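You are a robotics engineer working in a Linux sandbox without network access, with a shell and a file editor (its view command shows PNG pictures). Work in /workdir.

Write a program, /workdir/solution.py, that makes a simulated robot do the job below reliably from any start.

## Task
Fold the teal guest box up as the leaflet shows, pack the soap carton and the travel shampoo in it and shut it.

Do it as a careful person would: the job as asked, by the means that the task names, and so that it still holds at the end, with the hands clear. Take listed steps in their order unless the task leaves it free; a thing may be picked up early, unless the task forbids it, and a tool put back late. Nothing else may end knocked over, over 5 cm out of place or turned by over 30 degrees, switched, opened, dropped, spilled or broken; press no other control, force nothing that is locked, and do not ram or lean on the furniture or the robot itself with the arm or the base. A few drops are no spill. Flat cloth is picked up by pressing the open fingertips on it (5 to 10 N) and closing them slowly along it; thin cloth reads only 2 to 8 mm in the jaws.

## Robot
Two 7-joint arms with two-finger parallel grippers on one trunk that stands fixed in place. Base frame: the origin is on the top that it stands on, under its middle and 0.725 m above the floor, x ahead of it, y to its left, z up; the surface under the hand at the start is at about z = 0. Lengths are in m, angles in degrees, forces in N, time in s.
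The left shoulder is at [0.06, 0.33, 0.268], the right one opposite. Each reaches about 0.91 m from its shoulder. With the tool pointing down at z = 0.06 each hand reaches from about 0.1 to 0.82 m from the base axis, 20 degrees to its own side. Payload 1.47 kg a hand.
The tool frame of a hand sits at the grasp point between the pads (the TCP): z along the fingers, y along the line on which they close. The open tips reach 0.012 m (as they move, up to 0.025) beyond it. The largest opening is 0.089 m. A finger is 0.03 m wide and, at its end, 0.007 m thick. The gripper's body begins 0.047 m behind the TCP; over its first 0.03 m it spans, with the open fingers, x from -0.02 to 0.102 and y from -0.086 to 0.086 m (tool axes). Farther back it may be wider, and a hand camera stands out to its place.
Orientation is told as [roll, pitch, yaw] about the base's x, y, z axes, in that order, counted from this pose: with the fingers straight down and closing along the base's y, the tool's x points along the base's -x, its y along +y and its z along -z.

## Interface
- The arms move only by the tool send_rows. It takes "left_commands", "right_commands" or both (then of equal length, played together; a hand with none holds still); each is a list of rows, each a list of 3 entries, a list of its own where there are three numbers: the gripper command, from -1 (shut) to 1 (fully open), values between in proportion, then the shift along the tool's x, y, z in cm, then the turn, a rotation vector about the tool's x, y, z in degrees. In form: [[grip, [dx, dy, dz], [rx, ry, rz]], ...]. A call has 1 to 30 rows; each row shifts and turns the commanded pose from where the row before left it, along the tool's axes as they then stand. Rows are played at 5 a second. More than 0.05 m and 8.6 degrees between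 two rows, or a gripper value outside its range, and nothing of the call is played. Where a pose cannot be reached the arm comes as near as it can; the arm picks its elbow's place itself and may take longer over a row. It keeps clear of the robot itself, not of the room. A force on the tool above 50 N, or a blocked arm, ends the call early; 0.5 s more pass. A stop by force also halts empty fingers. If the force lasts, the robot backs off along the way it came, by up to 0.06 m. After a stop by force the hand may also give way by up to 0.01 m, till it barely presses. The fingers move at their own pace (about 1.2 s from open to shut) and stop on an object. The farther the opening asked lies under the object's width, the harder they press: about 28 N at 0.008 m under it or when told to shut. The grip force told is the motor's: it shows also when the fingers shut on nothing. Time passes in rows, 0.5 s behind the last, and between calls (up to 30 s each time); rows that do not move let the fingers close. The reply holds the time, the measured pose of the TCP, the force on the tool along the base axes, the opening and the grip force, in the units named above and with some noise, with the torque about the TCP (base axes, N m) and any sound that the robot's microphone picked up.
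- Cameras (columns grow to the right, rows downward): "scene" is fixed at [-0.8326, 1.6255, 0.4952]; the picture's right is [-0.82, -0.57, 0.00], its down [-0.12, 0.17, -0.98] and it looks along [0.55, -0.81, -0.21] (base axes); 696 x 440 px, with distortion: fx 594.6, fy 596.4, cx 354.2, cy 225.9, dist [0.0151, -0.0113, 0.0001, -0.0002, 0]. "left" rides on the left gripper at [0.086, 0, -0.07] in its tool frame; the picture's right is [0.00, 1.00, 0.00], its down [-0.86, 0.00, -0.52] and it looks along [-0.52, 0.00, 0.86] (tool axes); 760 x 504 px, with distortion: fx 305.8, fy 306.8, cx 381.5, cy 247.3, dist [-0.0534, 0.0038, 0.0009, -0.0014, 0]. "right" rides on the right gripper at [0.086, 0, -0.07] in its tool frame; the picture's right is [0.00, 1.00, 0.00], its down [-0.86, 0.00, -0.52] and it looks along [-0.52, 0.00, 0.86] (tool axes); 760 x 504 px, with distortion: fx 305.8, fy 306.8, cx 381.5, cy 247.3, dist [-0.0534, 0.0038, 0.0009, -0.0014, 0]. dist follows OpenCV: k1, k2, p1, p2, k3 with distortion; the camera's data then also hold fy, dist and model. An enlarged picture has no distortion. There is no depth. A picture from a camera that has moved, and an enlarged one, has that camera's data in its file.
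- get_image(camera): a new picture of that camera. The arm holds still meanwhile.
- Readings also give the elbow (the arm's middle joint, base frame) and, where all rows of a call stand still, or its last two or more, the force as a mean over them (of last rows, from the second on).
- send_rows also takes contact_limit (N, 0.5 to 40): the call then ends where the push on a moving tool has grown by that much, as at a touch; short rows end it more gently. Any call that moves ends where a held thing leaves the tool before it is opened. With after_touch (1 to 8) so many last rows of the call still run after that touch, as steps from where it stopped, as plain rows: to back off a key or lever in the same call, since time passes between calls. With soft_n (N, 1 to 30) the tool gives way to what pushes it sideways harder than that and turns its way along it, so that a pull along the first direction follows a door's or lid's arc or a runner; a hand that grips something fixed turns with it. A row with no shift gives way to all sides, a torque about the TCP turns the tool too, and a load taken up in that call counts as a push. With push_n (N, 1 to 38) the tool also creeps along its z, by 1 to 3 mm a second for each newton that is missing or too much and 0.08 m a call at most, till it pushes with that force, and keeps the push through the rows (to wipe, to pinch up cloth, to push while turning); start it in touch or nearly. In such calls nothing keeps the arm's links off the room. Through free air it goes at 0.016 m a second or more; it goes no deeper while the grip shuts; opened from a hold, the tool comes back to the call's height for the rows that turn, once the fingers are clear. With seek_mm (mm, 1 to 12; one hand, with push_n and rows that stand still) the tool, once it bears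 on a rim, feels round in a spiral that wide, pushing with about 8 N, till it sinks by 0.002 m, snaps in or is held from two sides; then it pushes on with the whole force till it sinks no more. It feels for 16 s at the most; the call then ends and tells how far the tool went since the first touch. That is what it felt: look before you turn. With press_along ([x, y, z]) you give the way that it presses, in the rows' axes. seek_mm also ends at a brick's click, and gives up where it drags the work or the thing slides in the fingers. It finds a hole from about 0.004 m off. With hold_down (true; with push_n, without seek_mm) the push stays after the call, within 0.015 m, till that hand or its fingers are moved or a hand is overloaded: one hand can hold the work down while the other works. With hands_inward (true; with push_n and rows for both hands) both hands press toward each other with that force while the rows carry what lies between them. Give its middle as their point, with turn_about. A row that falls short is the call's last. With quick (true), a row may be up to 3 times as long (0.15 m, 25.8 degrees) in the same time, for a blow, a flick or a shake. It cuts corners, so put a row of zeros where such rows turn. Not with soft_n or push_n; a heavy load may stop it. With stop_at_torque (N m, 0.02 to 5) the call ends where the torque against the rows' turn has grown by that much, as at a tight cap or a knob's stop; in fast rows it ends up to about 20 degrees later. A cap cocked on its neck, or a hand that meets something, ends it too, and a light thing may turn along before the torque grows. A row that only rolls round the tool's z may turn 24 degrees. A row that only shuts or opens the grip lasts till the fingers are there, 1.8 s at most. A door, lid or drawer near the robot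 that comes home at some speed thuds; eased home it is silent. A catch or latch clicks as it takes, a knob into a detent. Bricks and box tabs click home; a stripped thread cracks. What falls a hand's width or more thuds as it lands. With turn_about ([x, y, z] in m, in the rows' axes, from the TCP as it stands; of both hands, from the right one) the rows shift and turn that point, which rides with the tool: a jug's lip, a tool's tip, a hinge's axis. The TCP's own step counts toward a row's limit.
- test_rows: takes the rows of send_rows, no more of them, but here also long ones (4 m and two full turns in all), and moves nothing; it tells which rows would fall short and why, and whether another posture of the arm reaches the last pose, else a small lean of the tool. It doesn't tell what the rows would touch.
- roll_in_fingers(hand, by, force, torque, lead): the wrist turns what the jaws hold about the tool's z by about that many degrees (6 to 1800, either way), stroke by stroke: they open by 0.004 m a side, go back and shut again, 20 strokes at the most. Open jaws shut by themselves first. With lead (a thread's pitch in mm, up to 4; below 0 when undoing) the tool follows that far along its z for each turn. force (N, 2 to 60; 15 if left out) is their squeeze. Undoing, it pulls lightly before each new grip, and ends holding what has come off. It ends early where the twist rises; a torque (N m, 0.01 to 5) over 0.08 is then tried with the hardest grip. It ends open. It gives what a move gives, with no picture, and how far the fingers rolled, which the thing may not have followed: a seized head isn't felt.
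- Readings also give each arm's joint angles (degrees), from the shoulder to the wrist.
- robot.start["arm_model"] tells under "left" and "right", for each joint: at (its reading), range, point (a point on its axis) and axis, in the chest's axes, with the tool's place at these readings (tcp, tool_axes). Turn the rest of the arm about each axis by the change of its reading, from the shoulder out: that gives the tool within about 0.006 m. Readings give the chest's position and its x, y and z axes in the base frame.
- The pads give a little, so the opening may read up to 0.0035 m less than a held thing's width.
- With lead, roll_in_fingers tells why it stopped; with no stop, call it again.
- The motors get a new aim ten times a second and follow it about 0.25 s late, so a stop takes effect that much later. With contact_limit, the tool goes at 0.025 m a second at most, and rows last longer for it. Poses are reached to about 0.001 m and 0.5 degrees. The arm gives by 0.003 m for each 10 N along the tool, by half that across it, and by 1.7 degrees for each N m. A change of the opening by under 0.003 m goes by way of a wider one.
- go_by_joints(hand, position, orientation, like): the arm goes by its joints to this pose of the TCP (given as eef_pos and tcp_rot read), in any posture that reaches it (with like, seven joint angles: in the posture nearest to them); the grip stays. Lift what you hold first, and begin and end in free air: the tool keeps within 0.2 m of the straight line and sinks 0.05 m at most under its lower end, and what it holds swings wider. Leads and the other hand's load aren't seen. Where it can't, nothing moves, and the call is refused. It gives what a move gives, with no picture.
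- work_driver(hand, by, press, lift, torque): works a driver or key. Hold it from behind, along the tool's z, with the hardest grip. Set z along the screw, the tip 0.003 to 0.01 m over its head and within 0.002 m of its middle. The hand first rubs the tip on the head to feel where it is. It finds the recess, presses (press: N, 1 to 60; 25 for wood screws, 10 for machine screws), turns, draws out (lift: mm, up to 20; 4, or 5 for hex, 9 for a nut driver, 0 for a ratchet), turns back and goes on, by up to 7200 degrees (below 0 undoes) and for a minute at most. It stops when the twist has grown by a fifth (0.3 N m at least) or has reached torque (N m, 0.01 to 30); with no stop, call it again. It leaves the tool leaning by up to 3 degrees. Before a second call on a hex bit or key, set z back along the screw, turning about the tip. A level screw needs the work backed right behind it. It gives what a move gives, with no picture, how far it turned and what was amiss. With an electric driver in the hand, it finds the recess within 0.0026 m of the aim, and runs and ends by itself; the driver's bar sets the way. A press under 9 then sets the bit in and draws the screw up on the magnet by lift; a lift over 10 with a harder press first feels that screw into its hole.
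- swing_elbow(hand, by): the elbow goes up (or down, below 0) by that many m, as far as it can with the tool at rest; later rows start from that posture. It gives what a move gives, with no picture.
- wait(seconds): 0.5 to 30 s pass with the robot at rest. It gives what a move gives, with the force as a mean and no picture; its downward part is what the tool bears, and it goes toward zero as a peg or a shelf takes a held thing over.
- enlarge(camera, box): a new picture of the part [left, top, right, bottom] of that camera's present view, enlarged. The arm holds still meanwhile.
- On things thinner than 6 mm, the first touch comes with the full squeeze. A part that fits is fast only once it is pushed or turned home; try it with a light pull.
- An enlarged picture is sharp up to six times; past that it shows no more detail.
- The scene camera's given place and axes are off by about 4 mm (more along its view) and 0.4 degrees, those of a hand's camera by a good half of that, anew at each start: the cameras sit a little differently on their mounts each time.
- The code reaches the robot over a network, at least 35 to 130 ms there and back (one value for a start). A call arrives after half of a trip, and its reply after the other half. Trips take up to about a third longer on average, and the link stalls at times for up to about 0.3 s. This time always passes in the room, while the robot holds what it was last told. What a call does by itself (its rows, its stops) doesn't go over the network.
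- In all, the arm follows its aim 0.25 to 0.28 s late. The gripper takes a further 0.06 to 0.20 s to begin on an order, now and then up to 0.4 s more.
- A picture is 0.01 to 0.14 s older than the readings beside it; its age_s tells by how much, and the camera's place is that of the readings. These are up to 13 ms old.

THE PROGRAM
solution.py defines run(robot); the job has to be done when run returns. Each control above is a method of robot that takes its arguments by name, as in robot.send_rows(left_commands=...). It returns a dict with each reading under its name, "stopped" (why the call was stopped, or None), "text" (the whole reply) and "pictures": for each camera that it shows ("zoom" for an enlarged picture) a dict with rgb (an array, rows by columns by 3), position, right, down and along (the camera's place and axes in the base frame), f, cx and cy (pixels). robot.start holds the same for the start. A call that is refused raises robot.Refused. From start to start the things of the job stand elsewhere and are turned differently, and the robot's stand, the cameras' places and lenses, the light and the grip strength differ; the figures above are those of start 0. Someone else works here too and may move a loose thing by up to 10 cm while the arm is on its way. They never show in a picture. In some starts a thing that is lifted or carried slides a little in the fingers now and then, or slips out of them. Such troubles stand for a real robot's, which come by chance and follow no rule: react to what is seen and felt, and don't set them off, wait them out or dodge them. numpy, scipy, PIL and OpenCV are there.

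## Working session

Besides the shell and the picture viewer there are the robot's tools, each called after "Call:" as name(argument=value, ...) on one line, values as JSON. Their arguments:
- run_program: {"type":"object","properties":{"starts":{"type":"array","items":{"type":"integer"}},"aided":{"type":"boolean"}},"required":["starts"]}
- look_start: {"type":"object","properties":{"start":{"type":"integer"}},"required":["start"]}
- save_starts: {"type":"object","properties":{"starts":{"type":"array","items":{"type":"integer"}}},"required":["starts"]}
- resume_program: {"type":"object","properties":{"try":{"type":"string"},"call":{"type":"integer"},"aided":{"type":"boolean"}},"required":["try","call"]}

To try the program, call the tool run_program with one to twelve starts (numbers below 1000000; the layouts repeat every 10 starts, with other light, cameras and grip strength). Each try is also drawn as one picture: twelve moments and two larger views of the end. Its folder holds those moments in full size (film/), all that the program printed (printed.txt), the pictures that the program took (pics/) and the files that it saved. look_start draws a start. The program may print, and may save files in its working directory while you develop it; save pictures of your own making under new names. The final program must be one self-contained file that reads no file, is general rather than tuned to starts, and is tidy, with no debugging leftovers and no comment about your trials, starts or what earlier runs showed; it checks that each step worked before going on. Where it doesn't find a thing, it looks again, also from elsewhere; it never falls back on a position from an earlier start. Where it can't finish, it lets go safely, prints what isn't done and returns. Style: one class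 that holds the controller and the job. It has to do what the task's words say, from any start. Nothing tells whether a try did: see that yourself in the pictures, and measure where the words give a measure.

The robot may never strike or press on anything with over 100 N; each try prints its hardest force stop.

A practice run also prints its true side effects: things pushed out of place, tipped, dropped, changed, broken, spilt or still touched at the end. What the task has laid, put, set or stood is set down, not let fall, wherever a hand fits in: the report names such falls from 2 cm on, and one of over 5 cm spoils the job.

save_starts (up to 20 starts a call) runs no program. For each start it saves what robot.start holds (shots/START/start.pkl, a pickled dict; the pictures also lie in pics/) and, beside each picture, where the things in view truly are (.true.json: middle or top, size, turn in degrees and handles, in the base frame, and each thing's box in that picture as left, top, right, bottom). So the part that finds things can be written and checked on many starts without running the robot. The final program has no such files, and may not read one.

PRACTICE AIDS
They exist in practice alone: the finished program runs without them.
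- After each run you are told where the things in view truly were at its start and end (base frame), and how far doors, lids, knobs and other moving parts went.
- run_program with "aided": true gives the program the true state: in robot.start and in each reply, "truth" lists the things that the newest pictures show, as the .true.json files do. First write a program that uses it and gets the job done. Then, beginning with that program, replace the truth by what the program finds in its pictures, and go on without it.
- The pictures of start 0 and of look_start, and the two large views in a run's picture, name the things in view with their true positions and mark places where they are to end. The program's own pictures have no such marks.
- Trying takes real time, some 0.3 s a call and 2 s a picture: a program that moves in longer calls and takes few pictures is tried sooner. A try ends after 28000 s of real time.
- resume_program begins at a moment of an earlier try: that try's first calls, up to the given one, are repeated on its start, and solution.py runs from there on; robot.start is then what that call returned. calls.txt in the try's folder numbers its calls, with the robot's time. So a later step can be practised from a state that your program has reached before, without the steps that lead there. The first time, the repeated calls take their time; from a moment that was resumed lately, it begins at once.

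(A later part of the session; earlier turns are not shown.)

Call:
run_program(starts=[400,401,403,404,405,407,408,415,417,425,427,437], aided=true)

```text
start 400: the program ran to its end; ended at 884 s after 516 calls; force stops 2, the hardest at 50 N; side effects: none; picture: runs/046_start400/film.png
truly, at the start (base frame, m): teal guest box middle [0.079, 0.174, 0.001], turned -95.0 degrees; soap carton middle [0.087, 0.579, 0.012], turned -83.0 degrees; teal guest box inside top [0.083, 0.173, 0.002], turned -95.0 degrees; travel shampoo middle [0.196, -0.111, 0.011], turned 179.0 degrees; teal guest box tuck flap middle [0.335, 0.153, 0.001], turned to -0.0 degrees (shut 90.0, open 0.0); teal guest box right lid wing middle [0.246, 0.056, 0.001], turned to 0.0 degrees (shut 90.0, open 0.0); leaflet middle [0.484, 0.3, 0.133], turned -74.0 degrees; teal guest box lid middle [0.252, 0.16, 0.001], turned to -0.0 degrees (shut 90.0, open 0.0); teal guest box right back ear middle [0.155, 0.053, 0.001], turned to 0.0 degrees (shut 90.0, open 0.0); teal guest box left lid wing middle [0.262, 0.264, 0.001], turned to 0.0 degrees (shut 90.0, open 0.0); teal guest box back wall middle [0.166, 0.167, 0.001], turned to -0.0 degrees (shut 90.0, open 0.0); teal guest box right outer wall middle [0.069, 0.054, 0.001], turned to -0.0 degrees (shut 90.0, open 0.0); teal guest box left back ear middle [0.173, 0.281, 0.001], turned to 0.0 degrees (shut 90.0, open 0.0); teal guest box right wall top middle [0.067, 0.023, 0.001], turned to 0.0 degrees (shut 90.0, open 0.0); teal guest box right inner wall middle [0.064, -0.008, 0.001], turned to 0.0 degrees (shut 90.0, open 0.0)
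truly, at the end (base frame, m): teal guest box middle [0.271, 0.118, 0.001], turned 176.0 degrees; teal guest box lid middle [0.27, 0.114, 0.057], turned to 95.5 degrees (shut 90.0, open 0.0); teal guest box back wall middle [0.266, 0.058, 0.03], turned to 86.5 degrees (shut 90.0, open 0.0); teal guest box front wall middle [0.275, 0.178, 0.03], turned to 87.6 degrees (shut 90.0, open 0.0); teal guest box tuck flap middle [0.275, 0.173, 0.029], turned to 83.6 degrees (shut 90.0, open 0.0); teal guest box right wall top middle [0.182, 0.125, 0.059], turned to 87.9 degrees (shut 90.0, open 0.0); teal guest box left wall top middle [0.359, 0.112, 0.059], turned to 87.6 degrees (shut 90.0, open 0.0); teal guest box left back ear middle [0.356, 0.077, 0.03], turned to 89.5 degrees (shut 90.0, open 0.0); teal guest box right lid wing middle [0.188, 0.121, 0.035], turned to 90.9 degrees (shut 90.0, open 0.0); teal guest box right inner wall middle [0.185, 0.125, 0.031], turned to 91.4 degrees (shut 90.0, open 0.0); teal guest box left inner wall middle [0.356, 0.112, 0.031], turned to 91.7 degrees (shut 90.0, open 0.0); teal guest box right outer wall middle [0.18, 0.125, 0.03], turned to 89.5 degrees (shut 90.0, open 0.0); teal guest box left outer wall middle [0.361, 0.111, 0.03], turned to 89.5 degrees (shut 90.0, open 0.0); leaflet middle [0.484, 0.3, 0.133], turned -74.0 degrees
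truly, parts that move: teal guest box tuck flap turns from 90 (shut) to 0 (open) degrees: -0 at the start, -1.3 to 104.7 on the way, 83.6 at the end; teal guest box right lid wing turns from 90 (shut) to 0 (open) degrees: 0 at the start, 0 to 172 on the way, 90.9 at the end; teal guest box lid turns from 90 (shut) to 0 (open) degrees: -0 at the start, -49.2 to 95.5 on the way, 95.5 at the end; teal guest box right back ear turns from 90 (shut) to 0 (open) degrees: 0 at the start, 0 to 162.5 on the way, 89.5 at the end; teal guest box left lid wing turns from 90 (shut) to 0 (open) degrees: 0 at the start, 0 to 172 on the way, 90.5 at the end; teal guest box back wall turns from 90 (shut) to 0 (open) degrees: -0 at the start, -0.4 to 89 on the way, 86.5 at the end; teal guest box right outer wall turns from 90 (shut) to 0 (open) degrees: -0 at the start, -0 to 91 on the way, 89.5 at the end; teal guest box left back ear turns from 90 (shut) to 0 (open) degrees: 0 at the start, 0 to 161.2 on the way, 89.5 at the end
Looking again: the shampoo has slipped from the fingers.
[89 135s] rise<carry<raise_a_handle l p=[0.164 0.1 2: the arm would meet the other arm; short by 0.026 m and 0.0 degrees)
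[115 184s] fold_flap<crease_once<raise_a_handle l  53] row 2 (left hand): the force on the tool passed its limit at 50 N 
[233 369s] touch_down<lever<fold_flap l p=[ 0.291  92] row 3 (left hand): the force on the tool passed its limit at 50 N 
[385 644s] stroke_down<roll_side<lock_side l p=[0.  5.8, 28.5] w=6.4 j=[ 23  -6  22 160   5  26  37]  heard: click, click
[406 686s] stroke_down<roll_side<lock_side r p=[ 0 ] w=6.8 O=[1 1 3] j=[-15   1  65 154  -3  26  54]  heard: click, click
The box is folded, packed and shut.

start 401: the program ran to its end; ended at 787 s after 479 calls; force stops 0; side effects: none; picture: runs/046_start401/film.png
truly, at the start (base frame, m): teal guest box middle [0.199, 0.208, 0.001], turned 73.0 degrees; soap carton middle [0.16, -0.071, 0.012], turned 161.0 degrees; teal guest box inside top [0.195, 0.209, 0.002], turned 73.0 degrees; travel shampoo middle [0.101, 0.669, 0.011], turned 112.0 degrees; teal guest box left front ear middle [0.246, 0.074, 0.001], turned to -0.0 degrees (shut 90.0, open 0.0); teal guest box front wall middle [0.282, 0.182, 0.001], turned to 0.0 degrees (shut 90.0, open 0.0); teal guest box left outer wall middle [0.163, 0.094, 0.001], turned to -0.0 degrees (shut 90.0, open 0.0); teal guest box left wall top middle [0.153, 0.064, 0.001], turned to 0.0 degrees (shut 90.0, open 0.0); teal guest box right front ear middle [0.315, 0.292, 0.001], turned to -0.0 degrees (shut 90.0, open 0.0); teal guest box left inner wall middle [0.144, 0.034, 0.001], turned to 0.0 degrees (shut 90.0, open 0.0); teal guest box right outer wall middle [0.234, 0.323, 0.001], turned to -0.0 degrees (shut 90.0, open 0.0); teal guest box left back ear middle [0.082, 0.125, 0.001], turned to 0.0 degrees (shut 90.0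, open 0.0); teal guest box back wall middle [0.115, 0.234, 0.001], turned to -0.0 degrees (shut 90.0, open 0.0); teal guest box right wall top middle [0.244, 0.353, 0.001], turned to 0.0 degrees (shut 90.0, open 0.0)
truly, at the end (base frame, m): teal guest box middle [0.295, 0.027, 0.001], turned 89.0 degrees; soap carton middle [0.146, 0.529, 0.012], turned -95.0 degrees; teal guest box inside top [0.291, 0.027, 0.002], turned 89.0 degrees; travel shampoo middle [0.101, 0.669, 0.011], turned 112.0 degrees; teal guest box right lid wing middle [0.197, 0.132, 0.104], turned to 0.3 degrees (shut 90.0, open 0.0); teal guest box left lid wing middle [0.195, -0.076, 0.104], turned to 0.4 degrees (shut 90.0, open 0.0); teal guest box right wall top middle [0.296, 0.116, 0.059], turned to 88.5 degrees (shut 90.0, open 0.0); teal guest box left wall top middle [0.294, -0.062, 0.059], turned to 89.4 degrees (shut 90.0, open 0.0); teal guest box lid middle [0.197, 0.028, 0.103], turned to -37.5 degrees (shut 90.0, open 0.0); teal guest box tuck flap middle [0.143, 0.028, 0.166], turned to -1.3 degrees (shut 90.0, open 0.0); teal guest box right outer wall middle [0.296, 0.118, 0.03], turned to 89.5 degrees (shut 90.0, open 0.0); teal guest box right inner wall middle [0.296, 0.113, 0.031], turned to 90.8 degrees (shut 90.0, open 0.0); teal guest box right back ear middle [0.262, 0.116, 0.03], turned to 89.5 degrees (shut 90.0, open 0.0); teal guest box right front ear middle [0.331, 0.115, 0.03], turned to 89.5 degrees (shut 90.0, open 0.0); teal guest box left outer wall middle [0.294, -0.064, 0.03], turned to 89.5 degrees (shut 90.0, open 0.0); teal guest box left inner wall middle [0.294, -0.059, 0.031], turned to 90.8 degrees (shut 90.0, open 0.0)
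truly, parts that move: teal guest box left front ear turns from 90 (shut) to 0 (open) degrees: -0 at the start, -58.8 to 168.3 on the way, 89.5 at the end; teal guest box front wall turns from 90 (shut) to 0 (open) degrees: 0 at the start, 0 to 157.8 on the way, 85.7 at the end; teal guest box left outer wall turns from 90 (shut) to 0 (open) degrees: -0 at the start, -0 to 92 on the way, 89.5 at the end; teal guest box left wall top turns from 90 (shut) to 0 (open) degrees: 0 at the start, -3.5 to 99.3 on the way, 89.4 at the end; teal guest box right front ear turns from 90 (shut) to 0 (open) degrees: -0 at the start, -58.8 to 166.6 on the way, 89.5 at the end; teal guest box left inner wall turns from 90 (shut) to 0 (open) degrees: 0 at the start, 0 to 106.4 on the way, 90.8 at the end; teal guest box right outer wall turns from 90 (shut) to 0 (open) degrees: -0 at the start, -0.1 to 90.5 on the way, 89.5 at the end; teal guest box left back ear turns from 90 (shut) to 0 (open) degrees: 0 at the start, 0 to 158.3 on the way, 89.5 at the end
Looking again: the soap has slipped from the fingers.
[287 499s] stroke_down<roll_side<lock_side l p=[0.  6.1, 17.0] w=6.6 j=[ 25  -4  19 160   3  24  41]  heard: click, click
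[311 546s] stroke_down<roll_side<lock_side r p=[ 0 -4.5, 17.1] w=6.4 j=[-17   7  63 152 -14  26  59]  heard: click, click
Looking again: a finger came down on the soap.
[352 604s] pick<pack_one<repeat l p=[0.145 0.531 0  the arm would meet the robot's body; short by 0.01 m and 0.0 degrees)
[353 605s] pick<pack_one<repeat l p=[0.145 0.531 0 the arm would meet the robot's body; short by 0.005 m and 0.0 degrees)
Looking again: the fingers did not take the soap squarely.
[376 637s] pick<pack_one<repeat l p=[0.145 0.531 0 the arm would meet the robot's body; short by 0.003 m and 0.0 degrees)
Looking again: the fingers did not take the soap squarely.
[397 667s] pick<pack_one<repeat l p=[0.144 0.531 0 the arm would meet the robot's body; short by 0.012 m and 0.0 degrees)
[398 669s] pick<pack_one<repeat l p=[0.144 0.531 0 the arm would meet the robot's body; short by 0.004 m and 0.0 degrees)
Looking again: the fingers did not take the soap squarely.
[419 699s] pick<pack_one<repeat l p=[0.144 0.531 0 the arm would meet the robot's body; short by 0.013 m and 0.0 degrees)
[420 701s] pick<pack_one<repeat l p=[0.144 0.531 0 the arm would meet the robot's body; short by 0.004 m and 0.0 degrees)
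Looking again: the fingers did not take the soap squarely.
[441 731s] pick<pack_one<repeat l p=[0.144 0.531 0 the arm would meet the robot's body; short by 0.006 m and 0.0 degrees)
[442 733s] pick<pack_one<repeat l p=[0.144 0.53  0 the arm would meet the robot's body; short by 0.005 m and 0.0 degrees)
Looking again: the fingers did not take the soap squarely.
[464 764s] pick<pack_one<repeat l p=[0.145 0.532 0  the arm would meet the robot's body; short by 0.01 m and 0.0 degrees)
[465 766s] pick<pack_one<repeat l p=[0.144 0.531 0 the arm would meet the robot's body; short by 0.004 m and 0.0 degrees)
Looking again: the fingers did not take the soap squarely.
Stopped: the soap could not be packed. Not done: pack the soap and the shampoo; crease the lid's flaps; shut the lid.

start 403: the program ran to its end; ended at 800 s after 469 calls; force stops 0; side effects: none; picture: runs/046_start403/film.png
truly, at the start (base frame, m): teal guest box middle [0.128, -0.163, 0.001], turned -92.0 degrees; soap carton middle [0.096, 0.171, 0.012], turned 100.0 degrees; teal guest box inside top [0.132, -0.163, 0.002], turned -92.0 degrees; travel shampoo middle [0.166, -0.51, 0.011], turned -158.0 degrees; leaflet middle [0.517, -0.159, 0.133], turned -93.0 degrees; teal guest box left lid wing middle [0.307, -0.066, 0.001], turned to 0.0 degrees (shut 90.0, open 0.0); teal guest box tuck flap middle [0.385, -0.173, 0.001], turned to -0.0 degrees (shut 90.0, open 0.0); teal guest box lid middle [0.301, -0.17, 0.001], turned to -0.0 degrees (shut 90.0, open 0.0); teal guest box left back ear middle [0.218, -0.052, 0.001], turned to 0.0 degrees (shut 90.0, open 0.0); teal guest box back wall middle [0.215, -0.167, 0.001], turned to -0.0 degrees (shut 90.0, open 0.0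); teal guest box right lid wing middle [0.299, -0.274, 0.001], turned to 0.0 degrees (shut 90.0, open 0.0); teal guest box left outer wall middle [0.132, -0.043, 0.001], turned to -0.0 degrees (shut 90.0, open 0.0); teal guest box left wall top middle [0.134, -0.012, 0.001], turned to 0.0 degrees (shut 90.0, open 0.0); teal guest box left inner wall middle [0.135, 0.019, 0.001], turned to 0.0 degrees (shut 90.0, open 0.0); teal guest box right back ear middle [0.209, -0.281, 0.001], turned to 0.0 degrees (shut 90.0, open 0.0)
truly, at the end (base frame, m): teal guest box middle [0.272, -0.117, 0.001], turned 3.0 degrees; teal guest box lid middle [0.272, -0.114, 0.057], turned to 93.3 degrees (shut 90.0, open 0.0); teal guest box back wall middle [0.269, -0.058, 0.03], turned to 88.7 degrees (shut 90.0, open 0.0); teal guest box front wall middle [0.275, -0.176, 0.03], turned to 87.8 degrees (shut 90.0, open 0.0); teal guest box tuck flap middle [0.275, -0.172, 0.029], turned to 86.0 degrees (shut 90.0, open 0.0); teal guest box left wall top middle [0.183, -0.122, 0.059], turned to 89.5 degrees (shut 90.0, open 0.0); teal guest box right wall top middle [0.361, -0.112, 0.059], turned to 88.4 degrees (shut 90.0, open 0.0); teal guest box right back ear middle [0.359, -0.079, 0.029], turned to 89.5 degrees (shut 90.0, open 0.0); teal guest box right lid wing middle [0.354, -0.111, 0.035], turned to 90.4 degrees (shut 90.0, open 0.0); teal guest box left inner wall middle [0.186, -0.122, 0.031], turned to 89.8 degrees (shut 90.0, open 0.0); teal guest box right inner wall middle [0.358, -0.112, 0.031], turned to 90.8 degrees (shut 90.0, open 0.0); teal guest box left outer wall middle [0.181, -0.122, 0.03], turned to 89.5 degrees (shut 90.0, open 0.0); teal guest box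 right outer wall middle [0.363, -0.112, 0.03], turned to 89.5 degrees (shut 90.0, open 0.0); leaflet middle [0.517, -0.159, 0.133], turned -93.0 degrees
truly, parts that move: teal guest box left lid wing turns from 90 (shut) to 0 (open) degrees: 0 at the start, 0 to 172 on the way, 90.2 at the end; teal guest box tuck flap turns from 90 (shut) to 0 (open) degrees: -0 at the start, -1.6 to 105.6 on the way, 86 at the end; teal guest box lid turns from 90 (shut) to 0 (open) degrees: -0 at the start, -49 to 93.3 on the way, 93.3 at the end; teal guest box left back ear turns from 90 (shut) to 0 (open) degrees: 0 at the start, 0 to 158.8 on the way, 89.5 at the end; teal guest box back wall turns from 90 (shut) to 0 (open) degrees: -0 at the start, -0.5 to 88.8 on the way, 88.7 at the end; teal guest box right lid wing turns from 90 (shut) to 0 (open) degrees: 0 at the start, 0 to 172 on the way, 90.4 at the end; teal guest box left outer wall turns from 90 (shut) to 0 (open) degrees: -0 at the start, -0.1 to 90.5 on the way, 89.5 at the end; teal guest box left wall top turns from 90 (shut) to 0 (open) degrees: 0 at the start, -3.7 to 100.2 on the way, 89.5 at the end
[22 32s] travel<pick<move_away r p=[0.112 0.133 0. 4: the arm would meet the other arm; short by 0.007 m and 4.0 degrees)
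Looking again: the right arm did not get where it was sent.
[317 540s] stroke_down<roll_side<lock_side r p=[ 0 , 1.9, 5.6] w=6.4 j=[ 34  -5  10 161   2  24  42]  heard: click, click
[338 582s] stroke_down<roll_side<lock_side l p=[0. 1] row 5 (left hand): the held thing left the tool heard: click, click
Looking again: a finger came down on the soap.
The box is folded, packed and shut.

start 404: the program ran to its end; ended at 162 s after 245 calls; force stops 1, the hardest at 153 N; side effects: none; picture: runs/046_start404/film.png
truly, at the start (base frame, m): teal guest box middle [0.18, 0.03, 0.001], turned 27.0 degrees; soap carton middle [0.208, 0.438, 0.012], turned -126.0 degrees; teal guest box inside top [0.178, 0.033, 0.002], turned 27.0 degrees; travel shampoo middle [0.084, -0.207, 0.011], turned 169.0 degrees; teal guest box right inner wall middle [0.342, 0.111, 0.001], turned to 0.0 degrees (shut 90.0, open 0.0); teal guest box right front ear middle [0.32, 0.004, 0.001], turned to -0.0 degrees (shut 90.0, open 0.0); leaflet middle [0.454, 0.299, 0.133], turned -80.0 degrees; teal guest box right wall top middle [0.315, 0.098, 0.001], turned to 0.0 degrees (shut 90.0, open 0.0); teal guest box right outer wall middle [0.287, 0.084, 0.001], turned to -0.0 degrees (shut 90.0, open 0.0); teal guest box right back ear middle [0.243, 0.158, 0.001], turned to 0.0 degrees (shut 90.0, open 0.0); teal guest box front wall middle [0.219, -0.048, 0.001], turned to 0.0 degrees (shut 90.0, open 0.0)
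truly, at the end (base frame, m): teal guest box middle [0.18, 0.03, 0.001], turned 27.0 degrees; soap carton middle [0.208, 0.438, 0.012], turned -126.0 degrees; teal guest box inside top [0.178, 0.033, 0.002], turned 27.0 degrees; travel shampoo middle [0.086, -0.201, 0.011], turned 163.0 degrees; teal guest box left front ear middle [0.116, -0.098, 0.001], turned to -0.0 degrees (shut 90.0, open 0.0); teal guest box left inner wall middle [0.017, -0.052, 0.001], turned to 0.0 degrees (shut 90.0, open 0.0); teal guest box left wall top middle [0.045, -0.038, 0.001], turned to 0.0 degrees (shut 90.0, open 0.0); teal guest box left outer wall middle [0.073, -0.024, 0.001], turned to -0.0 degrees (shut 90.0, open 0.0); teal guest box right back ear middle [0.243, 0.158, 0.001], turned to 0.0 degrees (shut 90.0, open 0.0); teal guest box right wall top middle [0.315, 0.098, 0.001], turned to 0.0 degrees (shut 90.0, open 0.0); teal guest box right inner wall middle [0.342, 0.111, 0.001], turned to 0.0 degrees (shut 90.0, open 0.0); teal guest box front wall middle [0.219, -0.048, 0.001], turned to 0.0 degrees (shut 90.0, open 0.0); leaflet middle [0.454, 0.299, 0.133], turned -80.0 degrees; teal guest box right outer wall middle [0.287, 0.084, 0.001], turned to -0.0 degrees (shut 90.0, open 0.0); teal guest box left back ear middle [0.039, 0.055, 0.001], turned to 0.0 degrees (shut 90.0, open 0.0); teal guest box right lid wing middle [0.194, 0.234, 0.001], turned to 0.0 degrees (shut 90.0, open 0.0)
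truly, parts that move: teal guest box right inner wall turns from 90 (shut) to 0 (open) degrees: 0 at the start, 0 to 0 on the way, 0 at the end; teal guest box right front ear turns from 90 (shut) to 0 (open) degrees: -0 at the start, -0 to -0 on the way, -0 at the end; teal guest box right wall top turns from 90 (shut) to 0 (open) degrees: 0 at the start, 0 to 0 on the way, 0 at the end; teal guest box right outer wall turns from 90 (shut) to 0 (open) degrees: -0 at the start, -0 to -0 on the way, -0 at the end; teal guest box right back ear turns from 90 (shut) to 0 (open) degrees: 0 at the start, 0 to 0 on the way, 0 at the end; teal guest box front wall turns from 90 (shut) to 0 (open) degrees: 0 at the start, 0 to 0 on the way, 0 at the end; teal guest box left front ear turns from 90 (shut) to 0 (open) degrees: -0 at the start, -0 to -0 on the way, -0 at the end; teal guest box left outer wall turns from 90 (shut) to 0 (open) degrees: -0 at the start, -0 to -0 on the way, -0 at the end
Looking again: the left arm finds no way.
Looking again: the left arm finds no way.
Looking again: the left arm finds no way.
Looking again: the left arm finds no way.
[236 155s] set_gap<pick<move_away r p=[ 0.039 -0.1 ] row 4 (right hand): the force on the tool passed its limit at 153 N 
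Looking again: the fingers did not take the shampoo squarely.
Looking again: the right arm finds no way.
Stopped: the shampoo could not be put aside. Not done: clear the work place; crease the front wall; crease the front ears; crease the back ears and the side walls; set up and lock the walls; pack the soap and the shampoo; crease the lid's flaps; shut the lid.

start 405: the program ran to its end; ended at 777 s after 435 calls; force stops 0; side effects: none; picture: runs/046_start405/film.png
truly, at the start (base frame, m): teal guest box middle [0.153, -0.119, 0.001], turned -97.0 degrees; soap carton middle [0.199, -0.556, 0.012], turned -81.0 degrees; teal guest box inside top [0.157, -0.12, 0.002], turned -97.0 degrees; travel shampoo middle [0.109, 0.173, 0.011], turned 95.0 degrees; teal guest box left lid wing middle [0.341, -0.039, 0.001], turned to 0.0 degrees (shut 90.0, open 0.0); teal guest box tuck flap middle [0.408, -0.153, 0.001], turned to -0.0 degrees (shut 90.0, open 0.0); teal guest box lid middle [0.325, -0.142, 0.001], turned to -0.0 degrees (shut 90.0, open 0.0); teal guest box left back ear middle [0.253, -0.017, 0.001], turned to 0.0 degrees (shut 90.0, open 0.0); teal guest box back wall middle [0.24, -0.131, 0.001], turned to -0.0 degrees (shut 90.0, open 0.0); teal guest box left outer wall middle [0.168, 0.0, 0.001], turned to -0.0 degrees (shut 90.0, open 0.0); teal guest box left wall top middle [0.172, 0.031, 0.001], turned to 0.0 degrees (shut 90.0, open 0.0); teal guest box right lid wing middle [0.314, -0.246, 0.001], turned to 0.0 degrees (shut 90.0, open 0.0); teal guest box left inner wall middle [0.176, 0.061, 0.001], turned to 0.0 degrees (shut 90.0, open 0.0); teal guest box right back ear middle [0.223, -0.244, 0.001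], turned to 0.0 degrees (shut 90.0, open 0.0); teal guest box left front ear middle [0.082, 0.005, 0.001], turned to -0.0 degrees (shut 90.0, open 0.0)
truly, at the end (base frame, m): teal guest box middle [0.27, -0.117, 0.001], turned 4.0 degrees; teal guest box lid middle [0.27, -0.113, 0.057], turned to 94.7 degrees (shut 90.0, open 0.0); teal guest box back wall middle [0.266, -0.057, 0.03], turned to 87.3 degrees (shut 90.0, open 0.0); teal guest box front wall middle [0.274, -0.177, 0.03], turned to 87.7 degrees (shut 90.0, open 0.0); teal guest box tuck flap middle [0.274, -0.172, 0.029], turned to 84.4 degrees (shut 90.0, open 0.0); teal guest box left wall top middle [0.182, -0.123, 0.059], turned to 87.6 degrees (shut 90.0, open 0.0); teal guest box right wall top middle [0.359, -0.111, 0.059], turned to 88.6 degrees (shut 90.0, open 0.0); teal guest box right back ear middle [0.357, -0.077, 0.03], turned to 89.5 degrees (shut 90.0, open 0.0); teal guest box right lid wing middle [0.352, -0.109, 0.035], turned to 90.7 degrees (shut 90.0, open 0.0); teal guest box left inner wall middle [0.185, -0.123, 0.031], turned to 91.7 degrees (shut 90.0, open 0.0); teal guest box right inner wall middle [0.356, -0.111, 0.031], turned to 90.6 degrees (shut 90.0, open 0.0); teal guest box left outer wall middle [0.18, -0.123, 0.03], turned to 89.5 degrees (shut 90.0, open 0.0); teal guest box right outer wall middle [0.361, -0.111, 0.03], turned to 89.5 degrees (shut 90.0, open 0.0)
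truly, parts that move: teal guest box left lid wing turns from 90 (shut) to 0 (open) degrees: 0 at the start, 0 to 172 on the way, 91.1 at the end; teal guest box tuck flap turns from 90 (shut) to 0 (open) degrees: -0 at the start, -1.5 to 105.5 on the way, 84.4 at the end; teal guest box lid turns from 90 (shut) to 0 (open) degrees: -0 at the start, -49.2 to 94.7 on the way, 94.7 at the end; teal guest box left back ear turns from 90 (shut) to 0 (open) degrees: 0 at the start, 0 to 162 on the way, 89.5 at the end; teal guest box back wall turns from 90 (shut) to 0 (open) degrees: -0 at the start, -0.6 to 89.3 on the way, 87.3 at the end; teal guest box left outer wall turns from 90 (shut) to 0 (open) degrees: -0 at the start, -0.1 to 90.5 on the way, 89.5 at the end; teal guest box left wall top turns from 90 (shut) to 0 (open) degrees: 0 at the start, -3.4 to 93.1 on the way, 87.6 at the end; teal guest box right lid wing turns from 90 (shut) to 0 (open) degrees: 0 at the start, 0 to 172 on the way, 90.7 at the end
[21 32s] travel<pick<move_away r p=[0.119 0.141 0. 5: the arm would meet the other arm; short by 0.014 m and 7.0 degrees)
Looking again: the right arm did not get where it was sent.
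[316 553s] press_rim<press_home<lock_side r p=[ 0. 1.4, 14.5] w=61.6 j=[ 17 -14  28 158  12  35 123]  heard: click, click
[329 585s] stroke_down<roll_side<lock_side l p=[0.  8.9, 33.4] w=6.5 j=[-24   3  73 153  -6  27  55]  heard: click, click
The box is folded, packed and shut.

start 407: the program ran to its end; ended at 723 s after 435 calls; force stops 0; side effects: none; picture: runs/046_start407/film.png
truly, at the start (base frame, m): teal guest box middle [0.161, -0.031, 0.001], turned 97.0 degrees; soap carton middle [0.205, -0.251, 0.014], turned 101.0 degrees; teal guest box inside top [0.157, -0.031, 0.002], turned 97.0 degrees; travel shampoo middle [0.242, 0.413, 0.011], turned 156.0 degrees; teal guest box left front ear middle [0.26, -0.134, 0.001], turned to -0.0 degrees (shut 90.0, open 0.0); teal guest box front wall middle [0.248, -0.021, 0.001], turned to 0.0 degrees (shut 90.0, open 0.0); teal guest box right front ear middle [0.233, 0.093, 0.001], turned to -0.0 degrees (shut 90.0, open 0.0); teal guest box left outer wall middle [0.175, -0.15, 0.001], turned to 0.0 degrees (shut 90.0, open 0.0); teal guest box left wall top middle [0.178, -0.181, 0.001], turned to -0.0 degrees (shut 90.0, open 0.0); teal guest box left inner wall middle [0.182, -0.212, 0.001], turned to -0.0 degrees (shut 90.0, open 0.0); teal guest box right outer wall middle [0.147, 0.088, 0.001], turned to -0.0 degrees (shut 90.0, open 0.0)
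truly, at the end (base frame, m): teal guest box middle [0.268, 0.115, 0.001], turned 175.0 degrees; teal guest box lid middle [0.268, 0.112, 0.057], turned to 93.5 degrees (shut 90.0, open 0.0); teal guest box back wall middle [0.263, 0.056, 0.03], turned to 88.6 degrees (shut 90.0, open 0.0); teal guest box front wall middle [0.273, 0.174, 0.03], turned to 87.6 degrees (shut 90.0, open 0.0); teal guest box right wall top middle [0.179, 0.122, 0.059], turned to 87.4 degrees (shut 90.0, open 0.0); teal guest box tuck flap middle [0.272, 0.17, 0.029], turned to 85.8 degrees (shut 90.0, open 0.0); teal guest box left wall top middle [0.356, 0.107, 0.059], turned to 86.7 degrees (shut 90.0, open 0.0); teal guest box left lid wing middle [0.35, 0.107, 0.035], turned to 89.9 degrees (shut 90.0, open 0.0); teal guest box right inner wall middle [0.182, 0.121, 0.031], turned to 91.9 degrees (shut 90.0, open 0.0); teal guest box left inner wall middle [0.354, 0.108, 0.031], turned to 92.6 degrees (shut 90.0, open 0.0); teal guest box right outer wall middle [0.177, 0.122, 0.03], turned to 89.5 degrees (shut 90.0, open 0.0); teal guest box left outer wall middle [0.359, 0.107, 0.03], turned to 89.5 degrees (shut 90.0, open 0.0)
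truly, parts that move: teal guest box left front ear turns from 90 (shut) to 0 (open) degrees: -0 at the start, -47.6 to 170.2 on the way, 89.5 at the end; teal guest box front wall turns from 90 (shut) to 0 (open) degrees: 0 at the start, 0 to 156.3 on the way, 87.6 at the end; teal guest box right front ear turns from 90 (shut) to 0 (open) degrees: -0 at the start, -47.6 to 169.2 on the way, 89.5 at the end; teal guest box left outer wall turns from 90 (shut) to 0 (open) degrees: 0 at the start, 0 to 91.6 on the way, 89.5 at the end; teal guest box left wall top turns from 90 (shut) to 0 (open) degrees: -0 at the start, -3.3 to 95.4 on the way, 86.7 at the end; teal guest box left inner wall turns from 90 (shut) to 0 (open) degrees: -0 at the start, -0 to 101.2 on the way, 92.6 at the end; teal guest box right outer wall turns from 90 (shut) to 0 (open) degrees: -0 at the start, -0.1 to 91.8 on the way, 89.5 at the end; teal guest box left back ear turns from 90 (shut) to 0 (open) degrees: -0 at the start, -0 to 165.5 on the way, 89.5 at the end
[276 468s] press_rim<press_home<lock_side l p=[0.2 3.4, 18.0] w=62.9 j=[-13 -19  63 154  28  39 116]  heard: click, click
[294 504s] stroke_down<roll_side<lock_side r p=[ 0 =6.3 O=[-1  2 17] j=[-12  -4  59 156   7  26  40]  heard: click, click
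The box is folded, packed and shut.

start 408: the program ran to its end; ended at 831 s after 479 calls; force stops 1, the hardest at 50 N; side effects: none; picture: runs/046_start408/film.png
truly, at the start (base frame, m): teal guest box middle [0.112, -0.145, 0.001], turned -95.0 degrees; travel shampoo middle [0.197, -0.367, 0.011], turned 52.0 degrees; leaflet middle [0.514, -0.021, 0.133], turned -83.0 degrees; teal guest box tuck flap middle [0.368, -0.169, 0.001], turned to -0.0 degrees (shut 90.0, open 0.0); teal guest box left lid wing middle [0.296, -0.057, 0.001], turned to 0.0 degrees (shut 90.0, open 0.0); teal guest box lid middle [0.285, -0.161, 0.001], turned to -0.0 degrees (shut 90.0, open 0.0); teal guest box left back ear middle [0.208, -0.039, 0.001], turned to 0.0 degrees (shut 90.0, open 0.0); teal guest box right lid wing middle [0.277, -0.265, 0.001], turned to 0.0 degrees (shut 90.0, open 0.0); teal guest box back wall middle [0.199, -0.153, 0.001], turned to -0.0 degrees (shut 90.0, open 0.0); teal guest box left wall top middle [0.125, 0.006, 0.001], turned to 0.0 degrees (shut 90.0, open 0.0); teal guest box left outer wall middle [0.123, -0.026, 0.001], turned to -0.0 degrees (shut 90.0, open 0.0); teal guest box left inner wall middle [0.128, 0.036, 0.001], turned to 0.0 degrees (shut 90.0, open 0.0)
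truly, at the end (base frame, m): teal guest box middle [0.27, -0.112, 0.001], turned 4.0 degrees; teal guest box lid middle [0.269, -0.107, 0.057], turned to 96.4 degrees (shut 90.0, open 0.0); teal guest box back wall middle [0.266, -0.051, 0.03], turned to 85.6 degrees (shut 90.0, open 0.0); teal guest box front wall middle [0.274, -0.171, 0.03], turned to 87.8 degrees (shut 90.0, open 0.0); teal guest box left wall top middle [0.181, -0.118, 0.059], turned to 89.1 degrees (shut 90.0, open 0.0); teal guest box tuck flap middle [0.274, -0.166, 0.029], turned to 82.6 degrees (shut 90.0, open 0.0); teal guest box right wall top middle [0.358, -0.106, 0.059], turned to 88.3 degrees (shut 90.0, open 0.0); teal guest box left back ear middle [0.179, -0.084, 0.03], turned to 89.5 degrees (shut 90.0, open 0.0); teal guest box left lid wing middle [0.187, -0.113, 0.035], turned to 89.9 degrees (shut 90.0, open 0.0); teal guest box right back ear middle [0.356, -0.071, 0.03], turned to 89.5 degrees (shut 90.0, open 0.0); teal guest box right lid wing middle [0.352, -0.102, 0.035], turned to 90.6 degrees (shut 90.0, open 0.0); teal guest box left inner wall middle [0.184, -0.118, 0.031], turned to 90.2 degrees (shut 90.0, open 0.0); teal guest box right inner wall middle [0.356, -0.106, 0.031], turned to 91.0 degrees (shut 90.0, open 0.0); teal guest box left outer wall middle [0.179, -0.118, 0.03], turned to 89.5 degrees (shut 90.0, open 0.0); teal guest box right outer wall middle [0.361, -0.106, 0.03], turned to 89.5 degrees (shut 90.0, open 0.0); leaflet middle [0.514, -0.021, 0.133], turned -83.0 degrees
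truly, parts that move: teal guest box tuck flap turns from 90 (shut) to 0 (open) degrees: -0 at the start, -1.3 to 106.1 on the way, 82.6 at the end; teal guest box left lid wing turns from 90 (shut) to 0 (open) degrees: 0 at the start, 0 to 172 on the way, 89.9 at the end; teal guest box lid turns from 90 (shut) to 0 (open) degrees: -0 at the start, -49.6 to 96.4 on the way, 96.4 at the end; teal guest box left back ear turns from 90 (shut) to 0 (open) degrees: 0 at the start, 0 to 160.1 on the way, 89.5 at the end; teal guest box right lid wing turns from 90 (shut) to 0 (open) degrees: 0 at the start, 0 to 172 on the way, 90.6 at the end; teal guest box back wall turns from 90 (shut) to 0 (open) degrees: -0 at the start, -0.3 to 88.9 on the way, 85.6 at the end; teal guest box left wall top turns from 90 (shut) to 0 (open) degrees: 0 at the start, -3.4 to 99.9 on the way, 89.1 at the end; teal guest box left outer wall turns from 90 (shut) to 0 (open) degrees: -0 at the start, -0.1 to 90.5 on the way, 89.5 at the end
[241 403s] touch_down<lever<fold_flap r p=[ 0.295  4] row 3 (right hand): the force on the tool passed its limit at 50 N 
[334 572s] stroke_down<roll_side<lock_side r p=[ 0 -4.3, 28.9] w=6.4 j=[ 27  -7  18 160   4  26  40]  heard: click, click
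[354 614s] stroke_down<roll_side<lock_side l p=[0. ] w=6.3 O=[1 0 3] j=[-14   2  63 154  -5  25  54]  heard: click, click
The box is folded, packed and shut.

start 415: the program ran to its end; ended at 822 s after 476 calls; force stops 0; side effects: none; picture: runs/046_start415/film.png
truly, at the start (base frame, m): teal guest box middle [0.153, -0.119, 0.001], turned -97.0 degrees; soap carton middle [0.199, -0.556, 0.012], turned -81.0 degrees; teal guest box inside top [0.157, -0.12, 0.002], turned -97.0 degrees; travel shampoo middle [0.109, 0.173, 0.011], turned 95.0 degrees; teal guest box left lid wing middle [0.341, -0.039, 0.001], turned to 0.0 degrees (shut 90.0, open 0.0); teal guest box tuck flap middle [0.408, -0.153, 0.001], turned to -0.0 degrees (shut 90.0, open 0.0); teal guest box lid middle [0.325, -0.142, 0.001], turned to -0.0 degrees (shut 90.0, open 0.0); teal guest box left back ear middle [0.253, -0.017, 0.001], turned to 0.0 degrees (shut 90.0, open 0.0); teal guest box back wall middle [0.24, -0.131, 0.001], turned to -0.0 degrees (shut 90.0, open 0.0); teal guest box right lid wing middle [0.314, -0.246, 0.001], turned to 0.0 degrees (shut 90.0, open 0.0); teal guest box left wall top middle [0.172, 0.031, 0.001], turned to 0.0 degrees (shut 90.0, open 0.0); teal guest box left outer wall middle [0.168, 0.0, 0.001], turned to -0.0 degrees (shut 90.0, open 0.0); teal guest box left inner wall middle [0.176, 0.061, 0.001], turned to 0.0 degrees (shut 90.0, open 0.0); teal guest box right back ear middle [0.223, -0.244, 0.001], turned to 0.0 degrees (shut 90.0, open 0.0)
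truly, at the end (base frame, m): teal guest box middle [0.272, -0.117, 0.001], turned 4.0 degrees; teal guest box lid middle [0.271, -0.112, 0.057], turned to 96.2 degrees (shut 90.0, open 0.0); teal guest box back wall middle [0.268, -0.056, 0.03], turned to 85.9 degrees (shut 90.0, open 0.0); teal guest box front wall middle [0.275, -0.177, 0.03], turned to 87.4 degrees (shut 90.0, open 0.0); teal guest box tuck flap middle [0.275, -0.171, 0.029], turned to 82.8 degrees (shut 90.0, open 0.0); teal guest box left wall top middle [0.183, -0.122, 0.059], turned to 87.6 degrees (shut 90.0, open 0.0); teal guest box right wall top middle [0.36, -0.111, 0.059], turned to 87.3 degrees (shut 90.0, open 0.0); teal guest box right back ear middle [0.358, -0.077, 0.03], turned to 89.5 degrees (shut 90.0, open 0.0); teal guest box right lid wing middle [0.354, -0.108, 0.035], turned to 89.6 degrees (shut 90.0, open 0.0); teal guest box left inner wall middle [0.186, -0.122, 0.031], turned to 91.7 degrees (shut 90.0, open 0.0); teal guest box right inner wall middle [0.358, -0.112, 0.031], turned to 92.0 degrees (shut 90.0, open 0.0); teal guest box left outer wall middle [0.181, -0.123, 0.03], turned to 89.5 degrees (shut 90.0, open 0.0); teal guest box right outer wall middle [0.363, -0.111, 0.03], turned to 89.5 degrees (shut 90.0, open 0.0)
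truly, parts that move: teal guest box left lid wing turns from 90 (shut) to 0 (open) degrees: 0 at the start, 0 to 172 on the way, 90 at the end; teal guest box tuck flap turns from 90 (shut) to 0 (open) degrees: -0 at the start, -1.3 to 104.7 on the way, 82.8 at the end; teal guest box lid turns from 90 (shut) to 0 (open) degrees: -0 at the start, -49.8 to 96.2 on the way, 96.2 at the end; teal guest box left back ear turns from 90 (shut) to 0 (open) degrees: 0 at the start, 0 to 161 on the way, 89.5 at the end; teal guest box back wall turns from 90 (shut) to 0 (open) degrees: -0 at the start, -0.5 to 88.9 on the way, 85.9 at the end; teal guest box right lid wing turns from 90 (shut) to 0 (open) degrees: 0 at the start, 0 to 172 on the way, 89.6 at the end; teal guest box left wall top turns from 90 (shut) to 0 (open) degrees: 0 at the start, -3.3 to 95.6 on the way, 87.6 at the end; teal guest box left outer wall turns from 90 (shut) to 0 (open) degrees: -0 at the start, -0.1 to 91.4 on the way, 89.5 at the end
[23 32s] travel<pick<move_away r p=[0.119 0.139 0. 5: the arm would meet the other arm; short by 0.015 m and 7.0 degrees)
Looking again: the right arm did not get where it was sent.
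[321 552s] stroke_down<roll_side<lock_side r p=[ 0 -4.2, 15.9] w=6.4 j=[ 34  -5  10 160   2  24  40]  heard: click, click
[341 596s] stroke_down<roll_side<lock_side l p=[0.  3.9, 17.0] w=6.3 j=[-12   6  60 152 -12  26  54]  heard: click, click
Looking again: the fingers did not take the soap squarely.
The box is folded, packed and shut.

start 417: the program ran to its end; ended at 718 s after 410 calls; force stops 0; side effects: none; picture: runs/046_start417/film.png
truly, at the start (base frame, m): teal guest box middle [0.161, -0.031, 0.001], turned 97.0 degrees; soap carton middle [0.205, -0.251, 0.014], turned 101.0 degrees; teal guest box inside top [0.157, -0.031, 0.002], turned 97.0 degrees; travel shampoo middle [0.242, 0.413, 0.011], turned 156.0 degrees; teal guest box left front ear middle [0.26, -0.134, 0.001], turned to -0.0 degrees (shut 90.0, open 0.0); teal guest box front wall middle [0.248, -0.021, 0.001], turned to 0.0 degrees (shut 90.0, open 0.0); teal guest box left inner wall middle [0.182, -0.212, 0.001], turned to -0.0 degrees (shut 90.0, open 0.0); teal guest box left wall top middle [0.178, -0.181, 0.001], turned to -0.0 degrees (shut 90.0, open 0.0); teal guest box left outer wall middle [0.175, -0.15, 0.001], turned to 0.0 degrees (shut 90.0, open 0.0); teal guest box right front ear middle [0.233, 0.093, 0.001], turned to -0.0 degrees (shut 90.0, open 0.0); teal guest box right inner wall middle [0.14, 0.15, 0.001], turned to -0.0 degrees (shut 90.0, open 0.0); teal guest box left back ear middle [0.089, -0.154, 0.001], turned to -0.0 degrees (shut 90.0, open 0.0)
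truly, at the end (base frame, m): teal guest box middle [0.269, 0.117, 0.001], turned 176.0 degrees; teal guest box lid middle [0.268, 0.111, 0.057], turned to 96.3 degrees (shut 90.0, open 0.0); teal guest box back wall middle [0.264, 0.056, 0.03], turned to 85.7 degrees (shut 90.0, open 0.0); teal guest box front wall middle [0.273, 0.176, 0.03], turned to 87.5 degrees (shut 90.0, open 0.0); teal guest box tuck flap middle [0.273, 0.171, 0.029], turned to 82.7 degrees (shut 90.0, open 0.0); teal guest box left wall top middle [0.357, 0.11, 0.059], turned to 87.7 degrees (shut 90.0, open 0.0); teal guest box right wall top middle [0.18, 0.123, 0.059], turned to 87.3 degrees (shut 90.0, open 0.0); teal guest box left back ear middle [0.355, 0.076, 0.03], turned to 89.5 degrees (shut 90.0, open 0.0); teal guest box right back ear middle [0.178, 0.089, 0.03], turned to 89.5 degrees (shut 90.0, open 0.0); teal guest box left lid wing middle [0.351, 0.107, 0.035], turned to 90.3 degrees (shut 90.0, open 0.0); teal guest box left inner wall middle [0.355, 0.111, 0.031], turned to 91.6 degrees (shut 90.0, open 0.0); teal guest box right inner wall middle [0.183, 0.123, 0.031], turned to 91.9 degrees (shut 90.0, open 0.0); teal guest box left outer wall middle [0.36, 0.11, 0.03], turned to 89.5 degrees (shut 90.0, open 0.0); teal guest box right outer wall middle [0.178, 0.124, 0.03], turned to 89.5 degrees (shut 90.0, open 0.0)
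truly, parts that move: teal guest box left front ear turns from 90 (shut) to 0 (open) degrees: -0 at the start, -47.9 to 169.5 on the way, 89.5 at the end; teal guest box front wall turns from 90 (shut) to 0 (open) degrees: 0 at the start, 0 to 156.4 on the way, 87.5 at the end; teal guest box left inner wall turns from 90 (shut) to 0 (open) degrees: -0 at the start, -0 to 105.9 on the way, 91.6 at the end; teal guest box left wall top turns from 90 (shut) to 0 (open) degrees: -0 at the start, -3.3 to 95.7 on the way, 87.7 at the end; teal guest box left outer wall turns from 90 (shut) to 0 (open) degrees: 0 at the start, -0.1 to 91 on the way, 89.5 at the end; teal guest box right front ear turns from 90 (shut) to 0 (open) degrees: -0 at the start, -47.9 to 170.4 on the way, 89.5 at the end; teal guest box right inner wall turns from 90 (shut) to 0 (open) degrees: -0 at the start, -0 to 116.8 on the way, 91.9 at the end; teal guest box left back ear turns from 90 (shut) to 0 (open) degrees: -0 at the start, -0 to 162.5 on the way, 89.5 at the end
Looking again: the soap has slipped from the fingers.
Looking again: the soap has slipped from the fingers.
[272 482s] press_rim<press_home<lock_side l p=[0.2 2.6, 13.6] w=61.6 j=[ 19 -11  28 156  10  35 130]  heard: click, click
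[284 513s] stroke_down<roll_side<lock_side r p=[ 0 ] w=6.4 O=[0 0 4] j=[ 13  -1  34 156   1  25  45]  heard: click, click
The box is folded, packed and shut.

start 425: the program ran to its end; ended at 773 s after 463 calls; force stops 0; side effects: none; picture: runs/046_start425/film.png
truly, at the start (base frame, m): teal guest box middle [0.153, -0.119, 0.001], turned -97.0 degrees; soap carton middle [0.199, -0.556, 0.012], turned -81.0 degrees; teal guest box inside top [0.157, -0.12, 0.002], turned -97.0 degrees; travel shampoo middle [0.109, 0.173, 0.011], turned 95.0 degrees; teal guest box right lid wing middle [0.314, -0.246, 0.001], turned to 0.0 degrees (shut 90.0, open 0.0); teal guest box left lid wing middle [0.341, -0.039, 0.001], turned to 0.0 degrees (shut 90.0, open 0.0); teal guest box tuck flap middle [0.408, -0.153, 0.001], turned to -0.0 degrees (shut 90.0, open 0.0); teal guest box right back ear middle [0.223, -0.244, 0.001], turned to 0.0 degrees (shut 90.0, open 0.0); teal guest box lid middle [0.325, -0.142, 0.001], turned to -0.0 degrees (shut 90.0, open 0.0); teal guest box left back ear middle [0.253, -0.017, 0.001], turned to 0.0 degrees (shut 90.0, open 0.0); teal guest box right inner wall middle [0.129, -0.3, 0.001], turned to 0.0 degrees (shut 90.0, open 0.0); teal guest box right wall top middle [0.133, -0.269, 0.001], turned to -0.0 degrees (shut 90.0, open 0.0); teal guest box back wall middle [0.24, -0.131, 0.001], turned to -0.0 degrees (shut 90.0, open 0.0); teal guest box right outer wall middle [0.137, -0.238, 0.001], turned to -0.0 degrees (shut 90.0, open 0.0); teal guest box left outer wall middle [0.168, 0.0, 0.001], turned to -0.0 degrees (shut 90.0, open 0.0); teal guest box left wall top middle [0.172, 0.031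, 0.001], turned to 0.0 degrees (shut 90.0, open 0.0)
truly, at the end (base frame, m): teal guest box middle [0.269, -0.116, 0.001], turned 4.0 degrees; teal guest box lid middle [0.269, -0.11, 0.057], turned to 97.1 degrees (shut 90.0, open 0.0); teal guest box back wall middle [0.265, -0.056, 0.03], turned to 85.0 degrees (shut 90.0, open 0.0); teal guest box front wall middle [0.273, -0.176, 0.03], turned to 87.6 degrees (shut 90.0, open 0.0); teal guest box tuck flap middle [0.273, -0.17, 0.029], turned to 81.8 degrees (shut 90.0, open 0.0); teal guest box left wall top middle [0.181, -0.122, 0.059], turned to 86.1 degrees (shut 90.0, open 0.0); teal guest box right wall top middle [0.358, -0.111, 0.059], turned to 87.3 degrees (shut 90.0, open 0.0); teal guest box right back ear middle [0.355, -0.075, 0.031], turned to 89.5 degrees (shut 90.0, open 0.0); teal guest box right lid wing middle [0.351, -0.106, 0.035], turned to 89.9 degrees (shut 90.0, open 0.0); teal guest box left inner wall middle [0.184, -0.122, 0.031], turned to 93.2 degrees (shut 90.0, open 0.0); teal guest box right inner wall middle [0.355, -0.111, 0.031], turned to 92.0 degrees (shut 90.0, open 0.0); teal guest box left outer wall middle [0.178, -0.123, 0.03], turned to 89.5 degrees (shut 90.0, open 0.0); teal guest box right outer wall middle [0.36, -0.11, 0.03], turned to 89.5 degrees (shut 90.0, open 0.0)
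truly, parts that move: teal guest box right lid wing turns from 90 (shut) to 0 (open) degrees: 0 at the start, 0 to 172 on the way, 89.9 at the end; teal guest box left lid wing turns from 90 (shut) to 0 (open) degrees: 0 at the start, 0 to 172 on the way, 90.8 at the end; teal guest box tuck flap turns from 90 (shut) to 0 (open) degrees: -0 at the start, -1.3 to 104.9 on the way, 81.8 at the end; teal guest box right back ear turns from 90 (shut) to 0 (open) degrees: 0 at the start, 0 to 162.5 on the way, 89.5 at the end; teal guest box lid turns from 90 (shut) to 0 (open) degrees: -0 at the start, -49.4 to 97.1 on the way, 97.1 at the end; teal guest box left back ear turns from 90 (shut) to 0 (open) degrees: 0 at the start, 0 to 159.7 on the way, 89.5 at the end; teal guest box right inner wall turns from 90 (shut) to 0 (open) degrees: 0 at the start, 0 to 104.5 on the way, 92 at the end; teal guest box right wall top turns from 90 (shut) to 0 (open) degrees: -0 at the start, -3.5 to 95.6 on the way, 87.3 at the end
[25 31s] travel<pick<move_away r p=[0.119 0.141 0. 5: the arm would meet the other arm; short by 0.013 m and 7.0 degrees)
Looking again: the right arm did not get where it was sent.
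[324 534s] stroke_down<roll_side<lock_side r p=[ 0 ] w=6.8 O=[0 3 0] j=[ 32  -6  12 160   2  26  41]  heard: click, click
[344 575s] stroke_down<roll_side<lock_side l p=[0. =6.5 O=[-1 -2  4] j=[-25   6  72 154 -13  25  60]  heard: click, click
The box is folded, packed and shut.

start 427: the program ran to its end; ended at 698 s after 404 calls; force stops 0; side effects: none; picture: runs/046_start427/film.png
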